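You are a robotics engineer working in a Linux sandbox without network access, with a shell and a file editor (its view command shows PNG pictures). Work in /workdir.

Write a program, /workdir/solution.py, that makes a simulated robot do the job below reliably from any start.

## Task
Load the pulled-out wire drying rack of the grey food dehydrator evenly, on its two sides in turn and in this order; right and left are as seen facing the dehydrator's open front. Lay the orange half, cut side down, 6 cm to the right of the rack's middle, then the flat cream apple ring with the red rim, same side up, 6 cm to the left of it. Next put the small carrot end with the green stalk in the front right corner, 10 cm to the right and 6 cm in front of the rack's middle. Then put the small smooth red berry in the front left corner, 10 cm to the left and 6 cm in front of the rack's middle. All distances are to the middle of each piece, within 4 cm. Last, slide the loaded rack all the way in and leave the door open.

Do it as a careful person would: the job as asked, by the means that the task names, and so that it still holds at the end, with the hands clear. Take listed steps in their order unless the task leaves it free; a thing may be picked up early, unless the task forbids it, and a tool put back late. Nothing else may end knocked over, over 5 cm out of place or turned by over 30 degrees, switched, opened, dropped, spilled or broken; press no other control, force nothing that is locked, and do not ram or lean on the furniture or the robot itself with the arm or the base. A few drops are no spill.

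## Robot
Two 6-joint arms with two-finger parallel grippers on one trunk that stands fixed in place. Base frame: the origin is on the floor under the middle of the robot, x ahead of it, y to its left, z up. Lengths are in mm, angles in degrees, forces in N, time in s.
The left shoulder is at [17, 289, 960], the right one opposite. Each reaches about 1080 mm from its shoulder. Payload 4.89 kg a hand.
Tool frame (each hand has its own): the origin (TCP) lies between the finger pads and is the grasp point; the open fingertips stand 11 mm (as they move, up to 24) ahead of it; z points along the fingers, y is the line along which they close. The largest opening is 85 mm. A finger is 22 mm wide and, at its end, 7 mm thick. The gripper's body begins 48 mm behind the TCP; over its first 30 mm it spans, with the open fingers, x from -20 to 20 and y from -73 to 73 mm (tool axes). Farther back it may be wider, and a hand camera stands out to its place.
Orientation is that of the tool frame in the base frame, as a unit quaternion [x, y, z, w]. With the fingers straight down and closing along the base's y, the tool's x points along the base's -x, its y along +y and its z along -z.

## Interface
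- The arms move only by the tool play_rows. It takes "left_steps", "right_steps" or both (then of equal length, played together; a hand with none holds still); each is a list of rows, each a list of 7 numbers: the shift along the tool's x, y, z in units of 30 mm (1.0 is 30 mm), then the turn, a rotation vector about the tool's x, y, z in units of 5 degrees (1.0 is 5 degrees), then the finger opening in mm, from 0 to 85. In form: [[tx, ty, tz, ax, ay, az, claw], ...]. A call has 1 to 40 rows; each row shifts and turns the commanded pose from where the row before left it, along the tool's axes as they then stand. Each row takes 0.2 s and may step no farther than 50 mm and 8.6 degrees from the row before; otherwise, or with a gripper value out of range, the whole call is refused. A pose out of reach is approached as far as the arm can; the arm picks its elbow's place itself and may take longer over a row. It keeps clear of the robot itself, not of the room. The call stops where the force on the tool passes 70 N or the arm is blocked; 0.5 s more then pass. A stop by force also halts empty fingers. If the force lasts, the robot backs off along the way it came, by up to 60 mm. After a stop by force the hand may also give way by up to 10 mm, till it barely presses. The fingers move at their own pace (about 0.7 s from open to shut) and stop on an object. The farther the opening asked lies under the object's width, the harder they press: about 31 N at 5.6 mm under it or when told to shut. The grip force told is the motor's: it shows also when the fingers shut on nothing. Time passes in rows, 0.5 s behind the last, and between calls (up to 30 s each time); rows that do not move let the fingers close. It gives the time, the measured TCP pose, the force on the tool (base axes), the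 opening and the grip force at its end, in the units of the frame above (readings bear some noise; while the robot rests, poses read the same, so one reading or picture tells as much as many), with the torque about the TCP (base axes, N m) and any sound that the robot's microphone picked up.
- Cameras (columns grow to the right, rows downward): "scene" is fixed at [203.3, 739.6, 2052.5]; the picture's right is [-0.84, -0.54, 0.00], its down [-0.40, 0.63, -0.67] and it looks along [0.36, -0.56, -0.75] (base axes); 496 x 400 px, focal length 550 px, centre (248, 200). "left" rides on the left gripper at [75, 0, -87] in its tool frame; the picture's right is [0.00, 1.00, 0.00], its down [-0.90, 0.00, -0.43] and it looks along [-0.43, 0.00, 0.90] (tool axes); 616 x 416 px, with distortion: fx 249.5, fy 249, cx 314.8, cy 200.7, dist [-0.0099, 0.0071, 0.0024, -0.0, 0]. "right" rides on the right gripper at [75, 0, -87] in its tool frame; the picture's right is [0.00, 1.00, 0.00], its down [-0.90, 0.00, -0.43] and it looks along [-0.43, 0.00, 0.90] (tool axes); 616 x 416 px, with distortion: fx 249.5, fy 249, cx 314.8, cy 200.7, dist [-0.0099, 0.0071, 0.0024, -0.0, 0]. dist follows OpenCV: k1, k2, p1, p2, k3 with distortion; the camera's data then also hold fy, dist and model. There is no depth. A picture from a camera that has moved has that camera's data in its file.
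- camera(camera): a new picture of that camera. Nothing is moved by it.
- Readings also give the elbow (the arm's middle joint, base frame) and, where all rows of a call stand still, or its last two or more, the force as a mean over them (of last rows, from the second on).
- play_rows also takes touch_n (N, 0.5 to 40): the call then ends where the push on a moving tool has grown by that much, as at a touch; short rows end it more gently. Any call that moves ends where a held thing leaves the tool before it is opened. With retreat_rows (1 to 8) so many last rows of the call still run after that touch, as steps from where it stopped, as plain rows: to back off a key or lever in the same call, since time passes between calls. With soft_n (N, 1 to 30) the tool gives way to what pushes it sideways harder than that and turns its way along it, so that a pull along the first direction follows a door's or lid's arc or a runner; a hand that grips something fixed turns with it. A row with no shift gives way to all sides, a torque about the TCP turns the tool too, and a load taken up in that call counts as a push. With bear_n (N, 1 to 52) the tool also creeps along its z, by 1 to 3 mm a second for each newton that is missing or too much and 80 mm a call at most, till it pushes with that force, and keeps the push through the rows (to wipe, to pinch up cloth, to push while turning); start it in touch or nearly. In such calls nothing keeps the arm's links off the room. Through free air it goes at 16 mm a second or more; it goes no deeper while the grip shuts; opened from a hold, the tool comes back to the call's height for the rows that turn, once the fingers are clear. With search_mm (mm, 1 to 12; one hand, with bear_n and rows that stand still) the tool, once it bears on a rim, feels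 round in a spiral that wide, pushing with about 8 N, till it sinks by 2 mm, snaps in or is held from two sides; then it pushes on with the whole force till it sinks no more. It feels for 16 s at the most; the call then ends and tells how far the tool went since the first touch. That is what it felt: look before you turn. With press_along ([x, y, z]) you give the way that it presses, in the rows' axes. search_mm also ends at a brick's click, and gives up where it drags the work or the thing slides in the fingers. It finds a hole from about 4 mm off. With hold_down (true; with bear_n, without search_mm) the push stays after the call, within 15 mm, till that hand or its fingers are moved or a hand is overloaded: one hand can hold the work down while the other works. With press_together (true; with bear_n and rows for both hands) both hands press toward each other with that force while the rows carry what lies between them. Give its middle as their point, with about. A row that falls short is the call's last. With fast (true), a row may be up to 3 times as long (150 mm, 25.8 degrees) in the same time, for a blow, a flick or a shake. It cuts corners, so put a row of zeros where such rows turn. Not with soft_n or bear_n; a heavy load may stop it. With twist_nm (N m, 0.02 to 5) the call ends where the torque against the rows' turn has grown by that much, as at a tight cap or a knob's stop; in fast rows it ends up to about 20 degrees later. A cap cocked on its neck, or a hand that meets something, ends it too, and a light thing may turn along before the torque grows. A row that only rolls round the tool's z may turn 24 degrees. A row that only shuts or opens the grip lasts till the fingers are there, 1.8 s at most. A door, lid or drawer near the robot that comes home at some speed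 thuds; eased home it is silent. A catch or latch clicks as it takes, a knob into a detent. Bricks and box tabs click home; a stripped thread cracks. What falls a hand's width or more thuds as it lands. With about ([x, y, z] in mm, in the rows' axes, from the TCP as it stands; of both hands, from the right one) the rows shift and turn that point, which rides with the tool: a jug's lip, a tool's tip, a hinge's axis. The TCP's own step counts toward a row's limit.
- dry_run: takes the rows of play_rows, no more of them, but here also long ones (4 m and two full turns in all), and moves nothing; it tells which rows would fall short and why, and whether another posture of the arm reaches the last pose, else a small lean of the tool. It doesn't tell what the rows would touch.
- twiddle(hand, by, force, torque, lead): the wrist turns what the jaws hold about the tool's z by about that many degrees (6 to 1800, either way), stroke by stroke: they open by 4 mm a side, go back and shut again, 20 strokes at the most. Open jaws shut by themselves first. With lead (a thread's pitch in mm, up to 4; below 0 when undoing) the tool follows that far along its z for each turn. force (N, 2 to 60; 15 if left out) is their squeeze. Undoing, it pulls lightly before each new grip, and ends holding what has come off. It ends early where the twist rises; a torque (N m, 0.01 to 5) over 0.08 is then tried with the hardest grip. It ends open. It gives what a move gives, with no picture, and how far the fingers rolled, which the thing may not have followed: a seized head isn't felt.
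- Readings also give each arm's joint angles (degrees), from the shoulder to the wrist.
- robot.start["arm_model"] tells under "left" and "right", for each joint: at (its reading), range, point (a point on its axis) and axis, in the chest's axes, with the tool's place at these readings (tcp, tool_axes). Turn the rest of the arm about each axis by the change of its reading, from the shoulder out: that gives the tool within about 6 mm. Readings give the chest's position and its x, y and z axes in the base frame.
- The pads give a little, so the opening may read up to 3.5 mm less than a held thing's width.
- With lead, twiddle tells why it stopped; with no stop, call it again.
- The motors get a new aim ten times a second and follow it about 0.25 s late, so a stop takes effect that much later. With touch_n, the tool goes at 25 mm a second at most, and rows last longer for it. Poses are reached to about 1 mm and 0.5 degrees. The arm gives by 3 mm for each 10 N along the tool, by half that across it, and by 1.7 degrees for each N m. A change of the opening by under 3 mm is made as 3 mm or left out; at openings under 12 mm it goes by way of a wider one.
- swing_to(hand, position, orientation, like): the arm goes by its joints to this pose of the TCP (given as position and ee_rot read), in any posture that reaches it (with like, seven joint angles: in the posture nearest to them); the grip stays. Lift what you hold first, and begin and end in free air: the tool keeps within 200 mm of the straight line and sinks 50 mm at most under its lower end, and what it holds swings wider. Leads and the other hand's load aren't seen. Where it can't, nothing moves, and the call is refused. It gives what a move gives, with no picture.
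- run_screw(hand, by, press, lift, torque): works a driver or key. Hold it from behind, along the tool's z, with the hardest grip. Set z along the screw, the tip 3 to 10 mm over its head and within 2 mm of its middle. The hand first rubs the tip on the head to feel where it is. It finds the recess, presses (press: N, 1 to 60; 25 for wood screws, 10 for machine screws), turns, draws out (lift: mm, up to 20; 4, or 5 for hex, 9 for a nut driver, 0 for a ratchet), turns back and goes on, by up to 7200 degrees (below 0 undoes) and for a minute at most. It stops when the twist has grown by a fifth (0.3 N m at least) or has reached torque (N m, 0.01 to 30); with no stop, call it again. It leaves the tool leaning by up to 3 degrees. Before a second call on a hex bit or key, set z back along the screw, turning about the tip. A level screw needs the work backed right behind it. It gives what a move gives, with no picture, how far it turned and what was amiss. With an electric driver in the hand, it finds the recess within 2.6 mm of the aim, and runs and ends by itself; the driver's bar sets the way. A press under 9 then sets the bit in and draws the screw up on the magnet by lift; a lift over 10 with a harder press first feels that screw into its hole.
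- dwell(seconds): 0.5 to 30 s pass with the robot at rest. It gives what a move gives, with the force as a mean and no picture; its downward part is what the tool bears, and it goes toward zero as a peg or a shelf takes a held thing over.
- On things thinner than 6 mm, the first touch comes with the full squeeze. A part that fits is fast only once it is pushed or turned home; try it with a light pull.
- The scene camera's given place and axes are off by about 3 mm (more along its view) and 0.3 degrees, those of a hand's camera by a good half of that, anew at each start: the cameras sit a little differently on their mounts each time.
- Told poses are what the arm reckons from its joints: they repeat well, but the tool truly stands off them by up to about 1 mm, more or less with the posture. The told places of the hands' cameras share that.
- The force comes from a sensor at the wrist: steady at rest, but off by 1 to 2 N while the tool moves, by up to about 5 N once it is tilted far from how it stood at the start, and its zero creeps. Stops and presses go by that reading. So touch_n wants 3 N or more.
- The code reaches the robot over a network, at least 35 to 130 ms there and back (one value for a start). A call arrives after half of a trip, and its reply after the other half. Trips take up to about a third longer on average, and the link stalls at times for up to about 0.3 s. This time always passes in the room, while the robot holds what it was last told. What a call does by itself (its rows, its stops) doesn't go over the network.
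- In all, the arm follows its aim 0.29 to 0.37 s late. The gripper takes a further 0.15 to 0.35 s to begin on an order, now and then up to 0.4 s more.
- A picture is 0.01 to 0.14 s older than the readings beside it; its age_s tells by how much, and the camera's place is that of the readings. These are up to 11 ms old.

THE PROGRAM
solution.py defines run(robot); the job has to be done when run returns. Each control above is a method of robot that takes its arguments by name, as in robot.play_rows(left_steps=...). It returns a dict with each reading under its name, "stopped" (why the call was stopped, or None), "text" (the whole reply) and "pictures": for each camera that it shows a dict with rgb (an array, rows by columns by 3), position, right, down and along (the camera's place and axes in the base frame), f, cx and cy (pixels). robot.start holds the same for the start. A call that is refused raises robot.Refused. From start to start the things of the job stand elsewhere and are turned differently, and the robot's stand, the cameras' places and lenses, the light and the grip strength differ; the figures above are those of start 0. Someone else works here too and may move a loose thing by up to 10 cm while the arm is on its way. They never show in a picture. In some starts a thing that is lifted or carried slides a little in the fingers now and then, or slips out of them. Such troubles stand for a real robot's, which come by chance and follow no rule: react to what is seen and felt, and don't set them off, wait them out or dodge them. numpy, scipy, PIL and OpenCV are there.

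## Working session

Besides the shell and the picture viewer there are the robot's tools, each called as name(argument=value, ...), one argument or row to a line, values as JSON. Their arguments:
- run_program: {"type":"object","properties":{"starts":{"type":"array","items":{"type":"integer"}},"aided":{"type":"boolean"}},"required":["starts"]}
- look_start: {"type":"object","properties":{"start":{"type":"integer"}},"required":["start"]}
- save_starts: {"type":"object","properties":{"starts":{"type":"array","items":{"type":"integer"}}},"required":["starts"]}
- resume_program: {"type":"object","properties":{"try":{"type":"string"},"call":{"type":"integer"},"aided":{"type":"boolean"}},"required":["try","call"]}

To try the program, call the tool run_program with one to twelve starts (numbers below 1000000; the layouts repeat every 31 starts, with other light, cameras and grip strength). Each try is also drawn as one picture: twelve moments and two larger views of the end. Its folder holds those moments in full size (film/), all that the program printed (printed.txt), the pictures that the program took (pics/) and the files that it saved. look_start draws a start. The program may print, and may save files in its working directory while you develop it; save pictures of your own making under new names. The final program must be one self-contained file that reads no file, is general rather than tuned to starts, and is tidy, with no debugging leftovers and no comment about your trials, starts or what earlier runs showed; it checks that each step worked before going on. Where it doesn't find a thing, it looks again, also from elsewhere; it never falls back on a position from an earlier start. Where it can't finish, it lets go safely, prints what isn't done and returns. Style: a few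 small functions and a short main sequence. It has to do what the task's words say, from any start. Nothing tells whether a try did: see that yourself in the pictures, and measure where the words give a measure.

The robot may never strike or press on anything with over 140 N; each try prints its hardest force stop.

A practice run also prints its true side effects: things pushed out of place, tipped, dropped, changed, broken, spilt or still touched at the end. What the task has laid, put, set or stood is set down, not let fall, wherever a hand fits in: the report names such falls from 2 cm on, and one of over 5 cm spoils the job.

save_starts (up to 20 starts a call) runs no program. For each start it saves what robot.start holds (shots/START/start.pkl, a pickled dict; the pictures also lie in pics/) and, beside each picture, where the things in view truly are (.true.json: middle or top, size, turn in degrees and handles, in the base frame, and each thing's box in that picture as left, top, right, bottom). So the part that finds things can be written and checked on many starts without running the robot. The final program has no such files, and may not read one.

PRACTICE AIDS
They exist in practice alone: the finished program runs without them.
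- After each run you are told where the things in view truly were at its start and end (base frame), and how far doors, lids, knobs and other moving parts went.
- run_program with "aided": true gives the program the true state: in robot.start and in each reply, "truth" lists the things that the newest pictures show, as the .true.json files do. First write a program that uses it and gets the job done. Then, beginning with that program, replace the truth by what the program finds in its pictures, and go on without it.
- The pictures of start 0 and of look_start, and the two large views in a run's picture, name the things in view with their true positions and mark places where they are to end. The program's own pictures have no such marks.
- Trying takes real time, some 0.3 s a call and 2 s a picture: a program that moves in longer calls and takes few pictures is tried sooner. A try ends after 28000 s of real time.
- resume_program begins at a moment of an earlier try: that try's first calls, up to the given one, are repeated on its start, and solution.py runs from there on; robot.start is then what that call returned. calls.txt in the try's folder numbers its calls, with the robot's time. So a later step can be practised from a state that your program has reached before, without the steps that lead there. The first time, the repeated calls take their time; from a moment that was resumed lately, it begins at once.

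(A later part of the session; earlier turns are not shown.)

View /workdir/tmp/a.png

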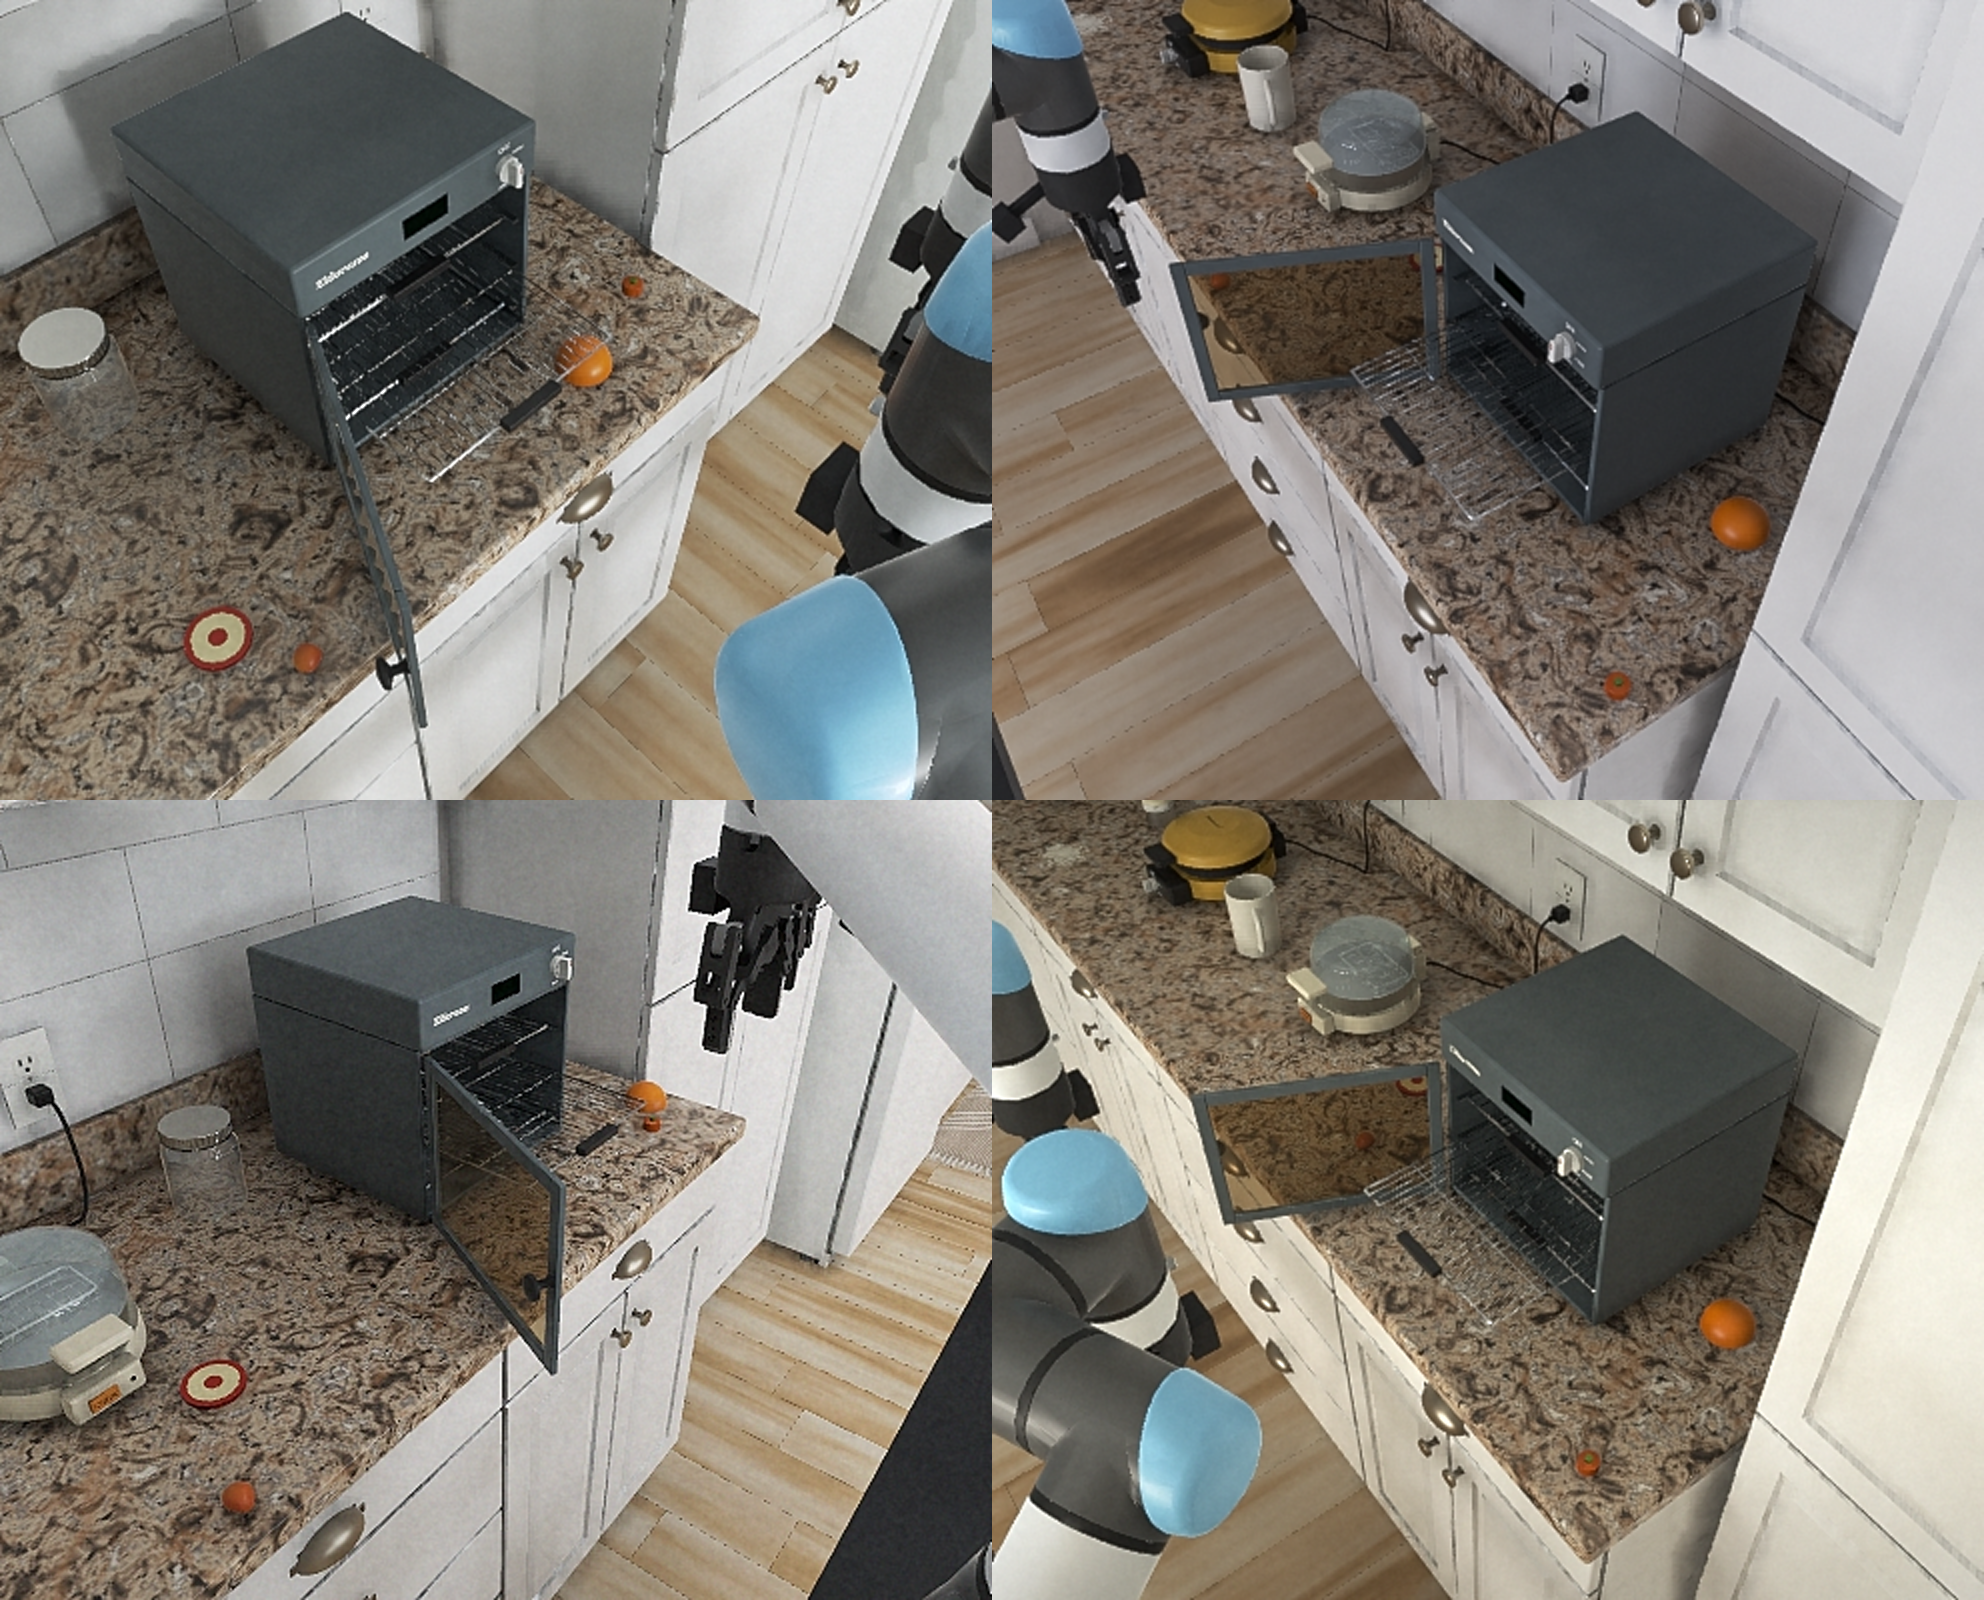

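```bash
cd /workdir; mkdir -p dev; cat > dev/common.py <<'EOF'
import json,pickle,numpy as np,cv2
def load(i):
    d=pickle.load(open(f'/workdir/shots/{i}/start.pkl','rb'))
    T={}
    for c in ['scene','left','right']:
        for t in json.load(open(f'/workdir/shots/{i}/pics/000_{c}.true.json'))['things']: T[t['name']]=t
    return d,T
def frame(T):
    r=T['dehydrator middle rack']; a=np.radians(r['yaw']+90)
    R=np.array([[np.cos(a),-np.sin(a),0],[np.sin(a),np.cos(a),0],[0,0,1]])
    return R,np.array([r['top'][0],r['top'][1],0.])
def local(p,T):
    R,o=frame(T); q=dict(p)
    q['position']=R.T@(np.array(p['position'])-o)
    for k in('right','down','along'): q[k]=R.T@np.array(p[k])
    return q
def K(p): return np.array([[p['f'],0,p['cx']],[0,p.get('fy',p['f']),p['cy']],[0,0,1.]])
def proj(p,X):
    X=np.asarray(X,float); sh=X.shape[:-1]
    c=(X.reshape(-1,3)-p['position'])@np.array([p['right'],p['down'],p['along']]).T
    z=np.where(c[:,2]>1,c[:,2],np.nan)
    x,y=c[:,0]/z,c[:,1]/z
    k1,k2,p1,p2,k3=p.get('dist',np.zeros(5)); r=x*x+y*y; g=1+k1*r+k2*r*r+k3*r**3
    xd=x*g+2*p1*x*y+p2*(r+2*x*x); yd=y*g+p1*(r+2*y*y)+2*p2*x*y
    return np.stack([xd*p['f']+p['cx'],yd*p.get('fy',p['f'])+p['cy']],-1).reshape(*sh,2)
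def ray(p,uv):
    n=cv2.undistortPoints(np.array([[uv]],float),K(p),np.array(p.get('dist',np.zeros(5)),float))[0,0]
    d=n[0]*p['right']+n[1]*p['down']+p['along']; return d/np.linalg.norm(d)
def tri(obs):
    A=np.zeros((3,3));b=np.zeros(3)
    for p,uv in obs:
        d=ray(p,uv);M=np.eye(3)-np.outer(d,d);A+=M;b+=M@p['position']
    X=np.linalg.solve(A,b)
    return X,[round(float(np.linalg.norm(proj(p,X)-uv)),1) for p,uv in obs]
def topdown(p,z=914,u=(-300,480),v=(-560,900),s=2.):
    U,V=np.meshgrid(np.arange(u[1],u[0],-s),np.arange(v[1],v[0],-s),indexing='ij')
    m=np.nan_to_num(proj(p,np.stack([U,V,U*0+z],-1)),nan=-1).astype(np.float32)
    return cv2.remap(p['rgb'],m[...,0],m[...,1],cv2.INTER_LINEAR)
EOF
cat > dev/t1.py <<'EOF'
from common import *
off={9:(0,0),5:(992,0),4:(0,800),12:(992,800)}
P={}
for i in off:
    d,T=load(i);P[i]=local(d['pictures']['scene'],T)
pts={'TFL':{9:(291,268),5:(1436,193),4:(420,1001),12:(1443,1017)},
'TFR':{9:(535,122),5:(1602,347),4:(575,931),12:(1609,1166)},
'TBL':{9:(112,131),5:(1637,112),4:(247,947),12:(1623,936)},
'TBR':{9:(346,12),5:(1816,240),4:(410,896),12:(1798,1055)},
'counter':{9:(757,318),5:(1565,778),4:(745,1117),12:(1590,1560)},
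'pantry':{9:(655,152),5:(1757,630),4:(652,1003),12:(1760,1415)},
'doortop':{5:(1172,265),4:(563,1185),12:(1193,1095)},
'doorbot':{9:(423,725),5:(1212,401),4:(553,1372),12:(1227,1222)},
'hL':{9:(504,427),5:(1386,420),4:(580,1151),12:(1402,1233)},
'hR':{9:(557,383),5:(1420,462),4:(613,1127),12:(1437,1274)},
'jar':{9:(63,338),4:(194,1122)},
'knob':{5:(1692,17),12:(1687,862)},
'rackFL':{9:(428,481),5:(1352,371),12:(1366,1189)},
'rackFR':{5:(1473,520),12:(1490,1323),9:(610,335)},
'dial':{9:(513,172),5:(1557,350),4:(565,968),12:(1567,1165)},
'cookerlabel':{4:(104,1400),5:(1325,190),12:(1312,1021)},
}
for n,o in pts.items():
    X,e=tri([(P[i],(np.array(uv)-off[i]-.5)/2) for i,uv in o.items()]);print(n,X.round(),e)
ims=[]
for i in [1,7,15,20,22,23,21,26,3]:
    d,T=load(i);im=topdown(local(d['pictures']['scene'],T),s=2.2)[...,::-1].copy()
    for u in range(-200,480,100): cv2.line(im,(0,int((480-u)/2.2)),(999,int((480-u)/2.2)),(255,255,0),1); cv2.putText(im,str(u),(0,int((480-u)/2.2)),0,.4,(0,255,255))
    for v in range(-500,900,100): cv2.line(im,(int((900-v)/2.2),0),(int((900-v)/2.2),999),(255,255,0),1); cv2.putText(im,str(v),(int((900-v)/2.2),345),0,.4,(0,255,255))
    ims.append(im)
cv2.imwrite('../tmp/a.png',np.vstack([np.hstack(ims[i:i+3]) for i in (0,3,6)]))
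EOF
cd dev; python3 t1.py
```

```text
TFL [  53.  155. 1226.] [3.4, 1.7, 1.0, 1.4]
TFR [  53. -159. 1226.] [2.1, 0.8, 1.8, 4.0]
TBL [ 354.  158. 1224.] [2.8, 1.2, 2.0, 1.3]
TBR [ 356. -156. 1225.] [2.6, 0.7, 0.9, 2.1]
counter [-142. -391.  905.] [2.6, 1.7, 2.4, 4.8]
pantry [  67. -417. 1040.] [4.7, 1.7, 1.8, 4.5]
doortop [-238.  284. 1160.] [1.7, 1.4, 2.3]
doorbot [-237.  284.  923.] [2.1, 1.4, 2.5, 2.2]
hL [ -99.   39. 1030.] [1.4, 0.8, 1.4, 2.0]
hR [-100.  -41. 1030.] [1.7, 0.3, 1.3, 3.1]
jar [ 313.  307. 1051.] [0.5, 0.4]
knob [ 160. -108. 1522.] [0.8, 0.7]
rackFL [ -91.  139. 1020.] [1.7, 0.5, 1.8]
rackFR [ -92. -138. 1024.] [0.5, 2.4, 2.2]
dial [  35. -110. 1194.] [3.1, 0.7, 0.7, 2.7]
cookerlabel [ 95. 599. 930.] [0.8, 3.5, 3.8]
```

View /workdir/tmp/a.png

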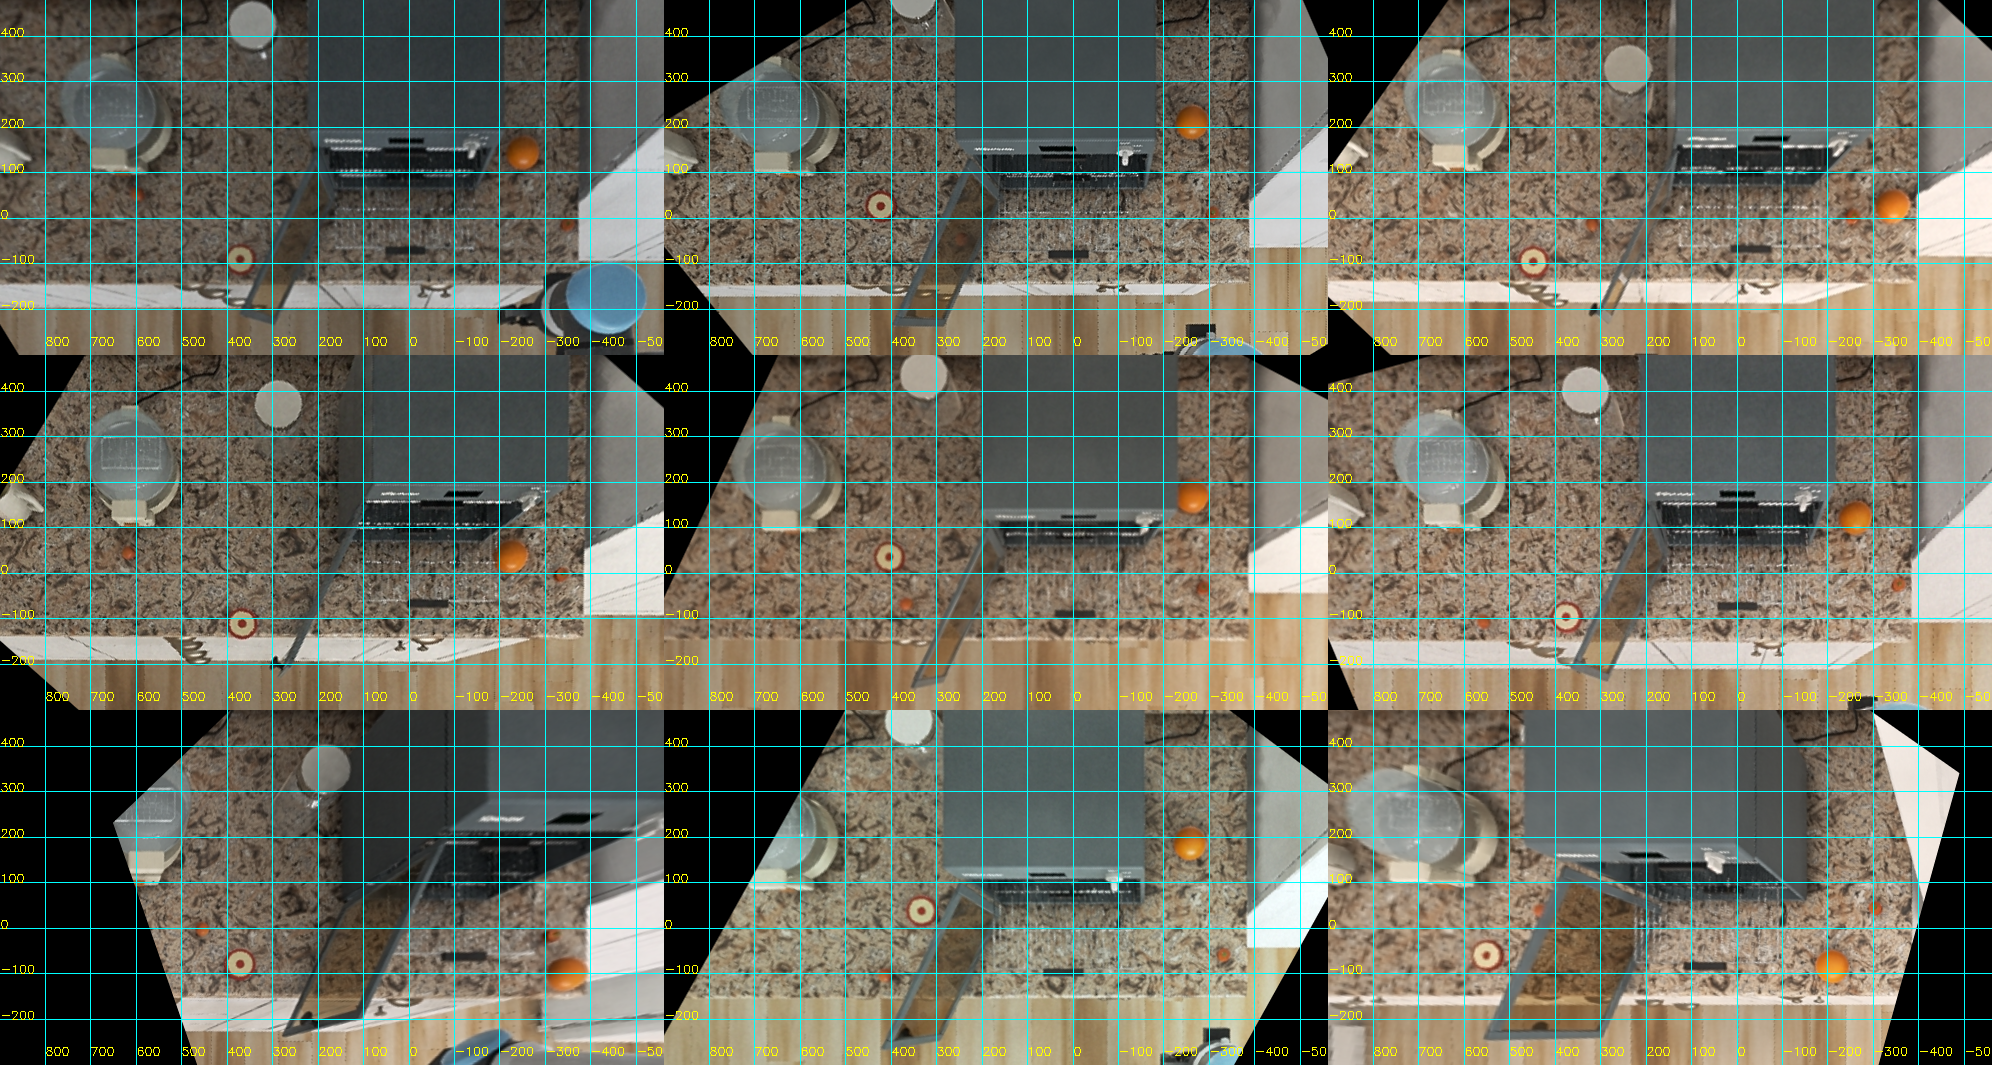

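```bash
cd /workdir; cat > dev/explore_lib.py <<'EOF'
import numpy as np, pickle, time, os
from scipy.spatial.transform import Rotation as Rot
DOWN=np.diag([-1.,1,-1])
def rot(axis,deg): return Rot.from_euler(axis,deg,degrees=True).as_matrix()
def ori(yaw=0,tilt=0,roll=0): return rot('z',yaw)@rot('y',-tilt)@DOWN@rot('z',roll)
class B:
    def __init__(s,robot):
        s.r=robot; s.st=robot.start; s.grip={'left':85,'right':85}; s.n=0
        T={t['name']:t for t in robot.start['truth']} if isinstance(robot.start['truth'],list) else robot.start['truth']
        s.T=T; r=T['dehydrator middle rack']; s.R=rot('z',r['yaw']+90); s.o=np.array([*r['top'][:2],0.])
    def pose(s,h): return s.R.T@(np.array(s.st[h+'_position'])-s.o), s.R.T@Rot.from_quat(s.st[h+'_ee_rot']).as_matrix()
    def go(s,h,p,R=None,grip=None,step=35,**kw):
        p0,R0=s.pose(h); R=R0 if R is None else R; p=np.array(p,float)
        if grip is not None: s.grip[h]=grip
        rv=Rot.from_matrix(R0.T@R).as_rotvec()
        n=int(max(np.linalg.norm(p-p0)/step,np.degrees(np.linalg.norm(rv))/7,0))+1
        rows=[]
        for k in range(n):
            Rk=R0@Rot.from_rotvec(rv*k/n).as_matrix()
            rows.append([*map(float,Rk.T@(p-p0)/n/30),*map(float,np.degrees(rv)/n/5),float(s.grip[h])])
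        for i in range(0,n,40):
            s.st=s.r.play_rows(**{h+'_steps':rows[i:i+40]},**kw)
        p1,R1=s.pose(h)
        print(h,'->',p.round(1),'at',p1.round(1),'err deg %.2f'%np.degrees(Rot.from_matrix(R1.T@R).magnitude()),'stop',s.st['stopped'],'F',s.st[h+'_wrist_force'],'open',s.st[h+'_opening'],s.st[h+'_gripper_force'],'t',s.st['t'],list(s.st.get('pictures',{})))
        return s.st
    def pic(s,c,name=''):
        r=s.r.camera(camera=c); s.n+=1
        pickle.dump((r,s.st,s.R,s.o),open(f'p{s.n:02d}_{c}_{name}.pkl','wb')); return r
EOF
cat dev/explore_lib.py > solution.py; cat >> solution.py <<'EOF'
def run(robot):
    print(os.getcwd()); print(robot.start['truth'])
    b=B(robot)
    t=time.time()
    b.go('right',[-350,-150,1350],ori(0,20)); print(b.st['text']); print(b.st.keys(), time.time()-t)
    r=b.pic('right','over'); print(r['text'],r.keys())
    b.go('left',[-350,400,1350],ori(0,20)); b.pic('left','over')
    b.go('right',[-200,0,1250],ori(0,0)); b.pic('right','rack')
    b.go('right',[-230,0,1120],ori(0,50)); b.pic('right','rackfront')
    b.go('right',[-300,-50,1400],ori(0,60)); b.pic('right','upper')
    b.go('right',[-60,-280,1250],ori(0,0)); b.pic('right','food')
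    b.go('right',[-30,-280,1050],ori(0,0)); b.pic('right','food')
    b.go('right',[-60,-280,1250],ori(0,0))
    b.go('left',[-60,420,1300],ori(0,0)); b.pic('left','food')
    b.go('left',[-60,400,1080],ori(-25,0)); b.pic('left','food')
    b.go('left',[-60,420,1300],ori(0,0))
    b.go('left',[-350,150,1300],ori(0,0))
    b.go('right',[-350,-200,1250],ori(0,0))
    b.go('right',[-350,-100,1330],ori(90,65)); b.pic('right','hand')
    b.go('left',[-350,150,1300],ori(0,0),grip=0); b.go('left',[-350,150,1300],ori(0,0),grip=0);b.pic('right','hand')
    b.go('left',[-350,150,1300],ori(90,0),grip=85); b.pic('right','hand')
    b.go('left',[-350,150,1300],ori(-90,0),grip=85); b.pic('right','hand')
    b.pic('scene')
    print(robot.dry_run(left_steps=[[0,0,-5,0,0,0,85],[0,0,-25,0,0,0,85]]))
EOF
```

```text
(no output)
```

run_program(
  starts=[0],
  aided=true,
)

```text
start 0: the program ran to its end; ended at 47 s after 33 calls; force stops 0; side effects: none; picture: runs/003_start0/film.png
truly, at the start (base frame, mm): orange half middle [886.0, -250.0, 932.0], turned -90.0 degrees; dehydrator middle rack top [750.0, 10.0, 1026.0], turned -90.0 degrees; apple ring middle [742.0, 317.0, 917.0], turned -166.0 degrees; carrot end middle [768.0, -296.0, 924.0], turned -19.0 degrees; frozen strawberry middle [658.0, 323.0, 927.0], turned 92.0 degrees; dehydrator middle tray middle [768.0, 10.0, 1024.0], slid to 170.0 (shut 0.0, open 170.0); dehydrator door middle [652.0, 233.0, 1041.0], turned to 115.0 degrees (shut 0.0, open 115.0); dehydrator dial middle [792.0, -100.0, 1196.0], turned to 0.0 degrees (shut 0.0, open 180.0)
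truly, at the end (base frame, mm): orange half middle [886.0, -250.0, 932.0], turned -90.0 degrees; dehydrator middle rack top [750.0, 10.0, 1026.0], turned -90.0 degrees; apple ring middle [742.0, 317.0, 917.0], turned -166.0 degrees; carrot end middle [768.0, -296.0, 924.0], turned -19.0 degrees; frozen strawberry middle [658.0, 323.0, 927.0], turned 92.0 degrees; dehydrator middle tray middle [768.0, 10.0, 1024.0], slid to 170.0 (shut 0.0, open 170.0); dehydrator door middle [652.0, 233.0, 1041.0], turned to 115.0 degrees (shut 0.0, open 115.0); dehydrator dial middle [792.0, -100.0, 1196.0], turned to 0.0 degrees (shut 0.0, open 180.0)
truly, parts that move: dehydrator middle tray slides from 0 (shut) to 170 (open) mm: 170 at the start, 170 to 170 on the way, 170 at the end; dehydrator door turns from 0 (shut) to 115 (open) degrees: 115 at the start, 115 to 115 on the way, 115 at the end; dehydrator dial turns from 0 (shut) to 180 (open) degrees: 0 at the start, 0 to 0 on the way, 0 at the end; dehydrator top tray slides from 0 (shut) to 170 (open) mm: 0 at the start, 0 to 0 on the way, 0 at the end; dehydrator bottom tray slides from 0 (shut) to 170 (open) mm: 0 at the start, 0 to 0 on the way, 0 at the end; pot cabinet drawer slides from 0 (shut) to 384 (open) mm: 0 at the start, 0 to 0 on the way, 0 at the end; egg cooker lid turns from 0 (shut) to 100 (open) degrees: -0 at the start, -0 to -0 on the way, -0 at the end; egg cooker button slides from 0 (shut) to 3 (open) mm: -0 at the start, -0 to -0 on the way, -0 at the end
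02.5] err deg 0.47 stop None F [0.8, 0.8, 0.2] open 85.1 0.1 t 29.8 []
right -> [-350. -200. 1250.] at [-350.4 -199.4 1249.6] err deg 0.00 stop None F [-0.4, -0.5, 0.7] open 85.1 0.1 t 32.6 []
right -> [-350. -100. 1330.] at [-350.1 -100.1 1329.9] err deg 0.27 stop None F [0.1, 0.5, -1.8] open 85.1 0.2 t 36.6 []
left -> [-350.  150. 1300.] at [-349.5  150.3 1299.7] err deg 0.43 stop None F [-0.2, 0.6, 0.3] open 0.0 23.9 t 38.4 []
left -> [-350.  150. 1300.] at [-350.6  149.5 1299.6] err deg 0.28 stop None F [0.4, 0.6, 0.4] open 0.0 23.8 t 39.4 []
left -> [-350.  150. 1300.] at [-349.6  150.1 1299.9] err deg 0.44 stop None F [0.1, 0.8, 0.1] open 85.1 0.1 t 43.0 []
left -> [-350.  150. 1300.] at [-349.5  152.2 1299.7] err deg 113.07 stop None F [0.3, 0.2, -0.1] open 85.1 0.1 t 46.2 []
{'stopped': None, 'text': 'left hand would fall short: row 2 (row 2: joint 3, 6 at its end (1 is at the shoulder); short by 724.0 mm and 0.0 degrees; no clear posture reaches the last pose from here)', 'left hand would fall short': 'row 2 (row 2: joint 3, 6 at its end (1 is at the shoulder); short by 724.0 mm and 0.0 degrees; no clear posture reaches the last pose from here)', 'truth': [{'name': 'orange half', 'centre': [886.0, -250.0, 932.0], 'size': [72.0, 72.0, 36.0], 'yaw': -90.0, 'tilt': 0, 'foot_top_z': [914.0, 950.0]}, {'name': 'dehydrator middle rack', 'top': [750.0, 10.0, 1026.0], 'size': [250.0, 160.0], 'yaw': -90.0}, {'name': 'apple ring', 'centre': [742.0, 317.0, 917.0], 'size': [68.0, 65.0, 6.0], 'yaw': -166.0, 'tilt': 0, 'foot_top_z': [914.0, 920.0]}, {'name': 'carrot end', 'centre': [768.0, -296.0, 924.0], 'size': [28.0, 28.0, 20.0], 'yaw': -19.0, 'tilt': 0, 'foot_top_z': [914.0, 934.0]}, {'name': 'frozen strawberry', 'centre': [658.0, 323.0, 927.0], 'size': [28.0, 30.0, 28.0],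 'yaw': 92.0, 'tilt': 8, 'foot_top_z': [911.0, 944.0]}, {'name': 'dehydrator middle tray', 'centre': [768.0, 10.0, 1024.0], 'handles': [[651.0, 10.0, 1030.0]], 'moves': 'slides', 'axis': [-1.0, 0.0, 0.0], 'now': 170.0, 'shut_open': [0.0, 170.0]}, {'name': 'dehydrator door', 'centre': [652.0, 233.0, 1041.0], 'handles': [[532.0, 316.0, 1044.0]], 'moves': 'turns', 'axis': [0.0, 0.0, -1.0], 'pivot': [800.0, 168.0, 914.0], 'now': 115.0, 'shut_open': [0.0, 115.0]}, {'name': 'dehydrator dial', 'centre': [792.0, -100.0, 1196.0], 'handles': [[786.0, -100.0, 1196.0]], 'moves': 'turns', 'axis': [1.0, 0.0, 0.0], 'pivot': [802.0, -100.0, 1196.0], 'now': 0.0, 'shut_open': [0.0, 180.0]}], 'pictures': {}}
```

```bash
cd /workdir; ls -R runs/003_start0; cut -c1-400 runs/003_start0/printed.txt | head -90; cat runs/003_start0/calls.txt | cut -c1-200 | head -20
```

```text
runs/003_start0:
calls.txt
film
film.png
p01_right_over.pkl
p02_left_over.pkl
p03_right_rack.pkl
p04_right_rackfront.pkl
p05_right_upper.pkl
p06_right_food.pkl
p07_right_food.pkl
p08_left_food.pkl
p09_left_food.pkl
p10_right_hand.pkl
p11_right_hand.pkl
p12_right_hand.pkl
p13_right_hand.pkl
p14_scene_.pkl
pics
printed.txt
solution.py

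runs/003_start0/film:
00_0s.png
01_7s.png
02_12s.png
03_12s.png
04_17s.png
05_24s.png
06_30s.png
07_37s.png
08_43s.png
09_43s.png
10_46s.png
11_47s.png

runs/003_start0/pics:
000_left.json
000_left.png
000_right.json
000_right.png
000_scene.json
000_scene.png
002_right.json
002_right.png
004_left.json
004_left.png
007_right.json
007_right.png
009_right.json
009_right.png
012_right.json
012_right.png
014_right.json
014_right.png
017_right.json
017_right.png
020_left.json
020_left.png
023_left.json
023_left.png
030_right.json
030_right.png
033_right.json
033_right.png
036_right.json
036_right.png
038_right.json
038_right.png
039_scene.json
039_scene.png
/workdir/runs/003_start0
[{'name': 'orange half', 'centre': [886.0, -250.0, 932.0], 'size': [72.0, 72.0, 36.0], 'yaw': -90.0, 'tilt': 0, 'foot_top_z': [914.0, 950.0]}, {'name': 'dehydrator middle rack', 'top': [750.0, 10.0, 1026.0], 'size': [250.0, 160.0], 'yaw': -90.0}, {'name': 'apple ring', 'centre': [742.0, 317.0, 917.0], 'size': [68.0, 65.0, 6.0], 'yaw': -166.0, 'tilt': 0, 'foot_top_z': [914.0, 920.0]}, {'name': 'car
right -> [-350. -150. 1350.] at [-350.  -149.6 1350.5] err deg 0.18 stop None F [0.0, 0.1, 1.1] open 85.1 0.0 t 1.4 []
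t: 1.4
left_position: [449.1, 152.9, 1231.6]
left_ee_rot: [0.0, 1.0, 0.0, 0.0]
left_wrist_force: [0.2, 0.0, -0.1]
left_wrist_torque: [-0.01, 0.02, 0.0]
left_opening: 85.1
left_gripper_force: 0.1
left_joint angles: [18.0, -3.9, 0.0, 80.7, 76.8, 90.0, 18.0]
left_elbow: [30.1, 421.8, 1383.9]
right_position: [400.0, -139.6, 1350.5]
right_ee_rot: [0.001, 0.985, 0.001, 0.173]
right_wrist_force: [0.0, 0.1, 1.1]
right_wrist_torque: [-0.04, 0.0, -0.01]
right_opening: 85.1
right_gripper_force: 0.0
right_joint angles: [26.7, -12.4, 0.0, 76.3, 81.9, 98.7, 25.4]
right_elbow: [-24.0, -455.0, 1375.1]
right joints allow a turn about the tool's z of: [150.0, -200.0]
chest position: [-0.0, 0.0, 960.0]
chest axes: [[1.0, 0.0, 0.0], [0.0, 1.0, 0.0], [0.0, 0.0, 1.0]]
dict_keys(['stopped', 'text', 't', 'left_position', 'left_ee_rot', 'left_wrist_force', 'left_wrist_torque', 'left_opening', 'left_gripper_force', 'left_joint angles', 'left_elbow', 'right_position', 'right_ee_rot', 'right_wrist_force', 'right_wrist_torque', 'right_opening', 'right_gripper_force', 'right_joint angles', 'right_elbow', "right joints allow a turn about the tool's z of", 'chest positio
taken dict_keys(['stopped', 'text', 'taken', 'truth', 'pictures'])
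left -> [-350.  400. 1350.] at [-350.4  400.5 1350.4] err deg 0.39 stop None F [0.2, 0.0, -1.0] open 85.1 0.2 t 4.1 []
right -> [-200.    0. 1250.] at [-2.0050e+02  4.0000e-01  1.2486e+03] err deg 0.53 stop None F [-0.5, 0.2, 0.5] open 85.1 0.1 t 6.6 []
right -> [-230.    0. 1120.] at [-2.2900e+02 -1.0000e-01  1.1202e+03] err deg 0.23 stop None F [0.4, -0.4, 0.8] open 85.1 0.0 t 9.2 []
right -> [-300.  -50. 1400.] at [-300.3  -51.2 1399.9] err deg 0.30 stop None F [0.4, -0.8, -0.9] open 85.1 0.0 t 11.9 []
right -> [ -60. -280. 1250.] at [ -59.9 -279.7 1250.9] err deg 0.36 stop None F [-0.1, 0.1, 1.1] open 85.1 0.0 t 15.1 []
right -> [ -30. -280. 1050.] at [ -30.7 -280.7 1050.4] err deg 0.11 stop None F [0.2, 0.2, 1.2] open 85.1 0.1 t 17.2 []
right -> [ -60. -280. 1250.] at [ -60.1 -280.3 1249.4] err deg 0.11 stop None F [-0.4, 0.7, 0.9] open 85.1 0.1 t 19.4 []
left -> [ -60.  420. 1300.] at [ -60.3  419.7 1299.3] err deg 0.41 stop None F [-0.2, 1.0, 0.4] open 85.1 0.1 t 22.0 []
left -> [ -60.  400. 1080.] at [ -59.2  399.7 1080.1] err deg 0.18 stop None F [0.0, 0.5, 0.4] open 85.1 0.0 t 24.3 []
left -> [ -60.  420. 1300.] at [ -60.   421.4 1299.6] err deg 0.43 stop None F [-0.1, 0.8, -0.2] open 85.1 0.1 t 26.6 []
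left -> [-350.  150. 1300.] at [-349.8  149.3 1302.5] err deg 0.47 stop None F [0.8, 0.8, 0.2] open 85.1 0.1 t 29.8 []
right -> [-350. -200. 1250.] at [-350.4 -199.4 1249.6] err deg 0.00 stop None F [-0.4, -0.5, 0.7] open 85.1 0.1 t 32.6 []
right -> [-350. -100. 1330.] at [-350.1 -100.1 1329.9] err deg 0.27 stop None F [0.1, 0.5, -1.8] open 85.1 0.2 t 36.6 []
left -> [-350.  150. 1300.] at [-349.5  150.3 1299.7] err deg 0.43 stop None F [-0.2, 0.6, 0.3] open 0.0 23.9 t 38.4 []
left -> [-350.  150. 1300.] at [-350.6  149.5 1299.6] err deg 0.28 stop None F [0.4, 0.6, 0.4] open 0.0 23.8 t 39.4 []
left -> [-350.  150. 1300.] at [-349.6  150.1 1299.9] err deg 0.44 stop None F [0.1, 0.8, 0.1] open 85.1 0.1 t 43.0 []
left -> [-350.  150. 1300.] at [-349.5  152.2 1299.7] err deg 113.07 stop None F [0.3, 0.2, -0.1] open 85.1 0.1 t 46.2 []
{'stopped': None, 'text': 'left hand would fall short: row 2 (row 2: joint 3, 6 at its end (1 is at the shoulder); short by 724.0 mm and 0.0 degrees; no clear posture reaches the last pose from here)', 'left hand would fall short': 'row 2 (row 2: joint 3, 6 at its end (1 is at the shoulder); short by 724.0 mm and 0.0 degrees; no clear posture reaches the last pose from here)', 'truth': [{'name': '
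1 1.4 s play_rows
2 1.5 s camera
3 4.1 s play_rows
4 4.3 s camera
5 6.6 s play_rows
6 6.8 s camera
7 9.2 s play_rows
8 9.3 s camera
9 11.9 s play_rows
10 12.1 s camera
11 15.1 s play_rows
12 15.2 s camera
13 17.2 s play_rows
14 17.4 s camera
15 19.4 s play_rows
16 22.0 s play_rows
17 22.1 s camera
18 24.3 s play_rows
19 24.4 s camera
20 26.6 s play_rows
```

View /workdir/runs/003_start0/film.png

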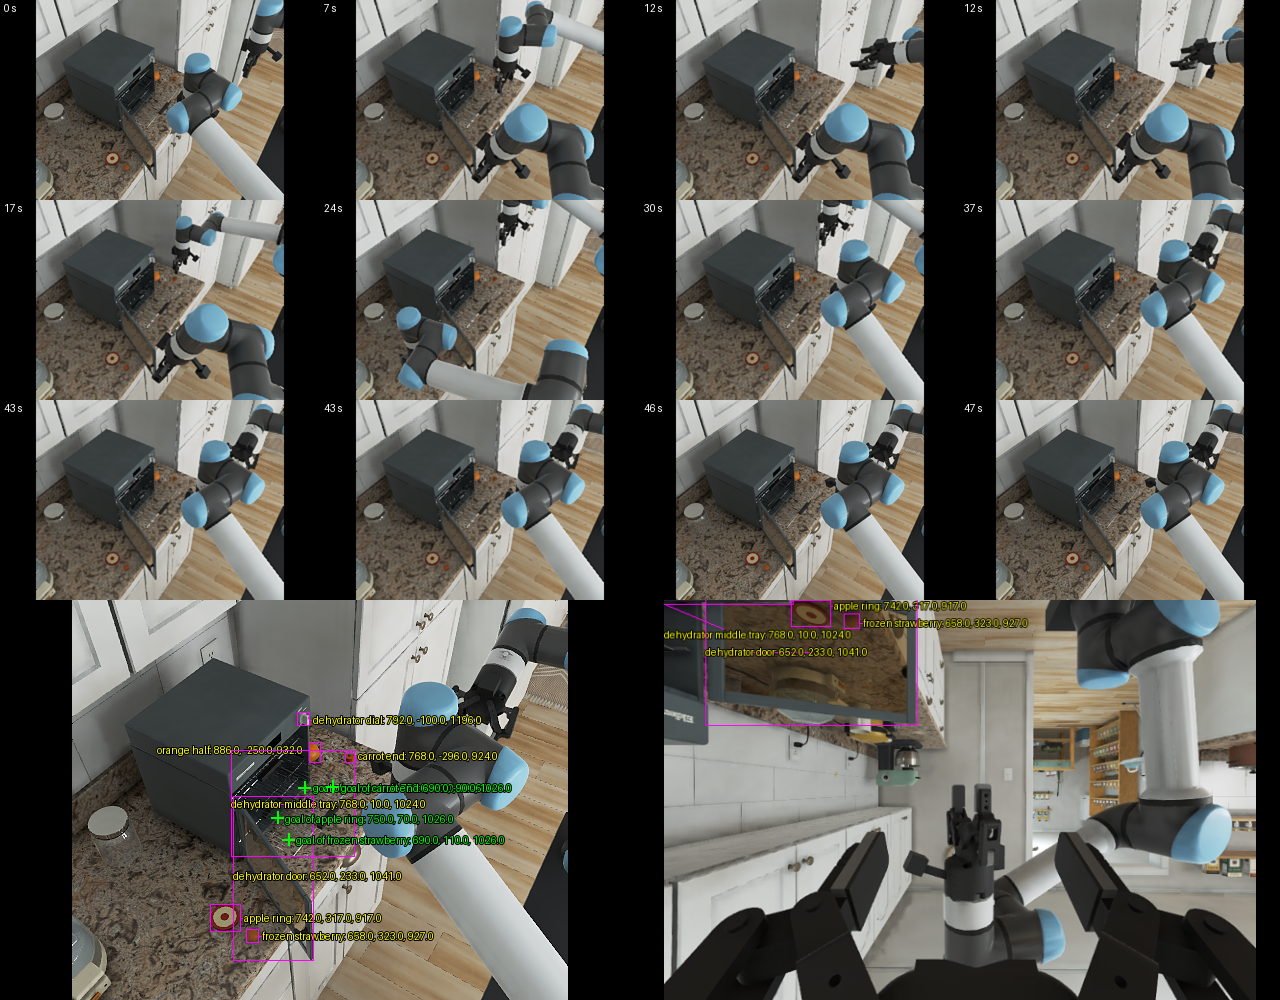

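```bash
cd /workdir; cat > dev/mont.py <<'EOF'
import sys,cv2,numpy as np,os
# usage: mont.py out cols scale files...
out,cols,sc=sys.argv[1],int(sys.argv[2]),float(sys.argv[3])
ims=[]
for f in sys.argv[4:]:
    im=cv2.imread(f)
    if 'left' in os.path.basename(f) or 'right' in os.path.basename(f): im=im[::-1,::-1]
    c=np.zeros((416,616,3),np.uint8); s=min(416/im.shape[0],616/im.shape[1],1); im=cv2.resize(im,None,fx=s,fy=s); c[:im.shape[0],:im.shape[1]]=im
    c=cv2.resize(c,None,fx=sc,fy=sc,interpolation=cv2.INTER_CUBIC if sc>1 else cv2.INTER_AREA)
    cv2.putText(c,'/'.join(f.split('/')[-3::2]),(3,14),0,.45,(0,255,255),1); ims.append(c)
while len(ims)%cols: ims.append(ims[0]*0)
cv2.imwrite(out,np.vstack([np.hstack(ims[i:i+cols]) for i in range(0,len(ims),cols)]))
EOF
cd runs/003_start0/pics; python3 ../../../dev/mont.py /workdir/tmp/a.png 3 1 002*png 004*png 007*png 009*png 012*png 014*png 017*png 020*png 023*png 030*png 033*png 036*png
```

```text
(no output)
```

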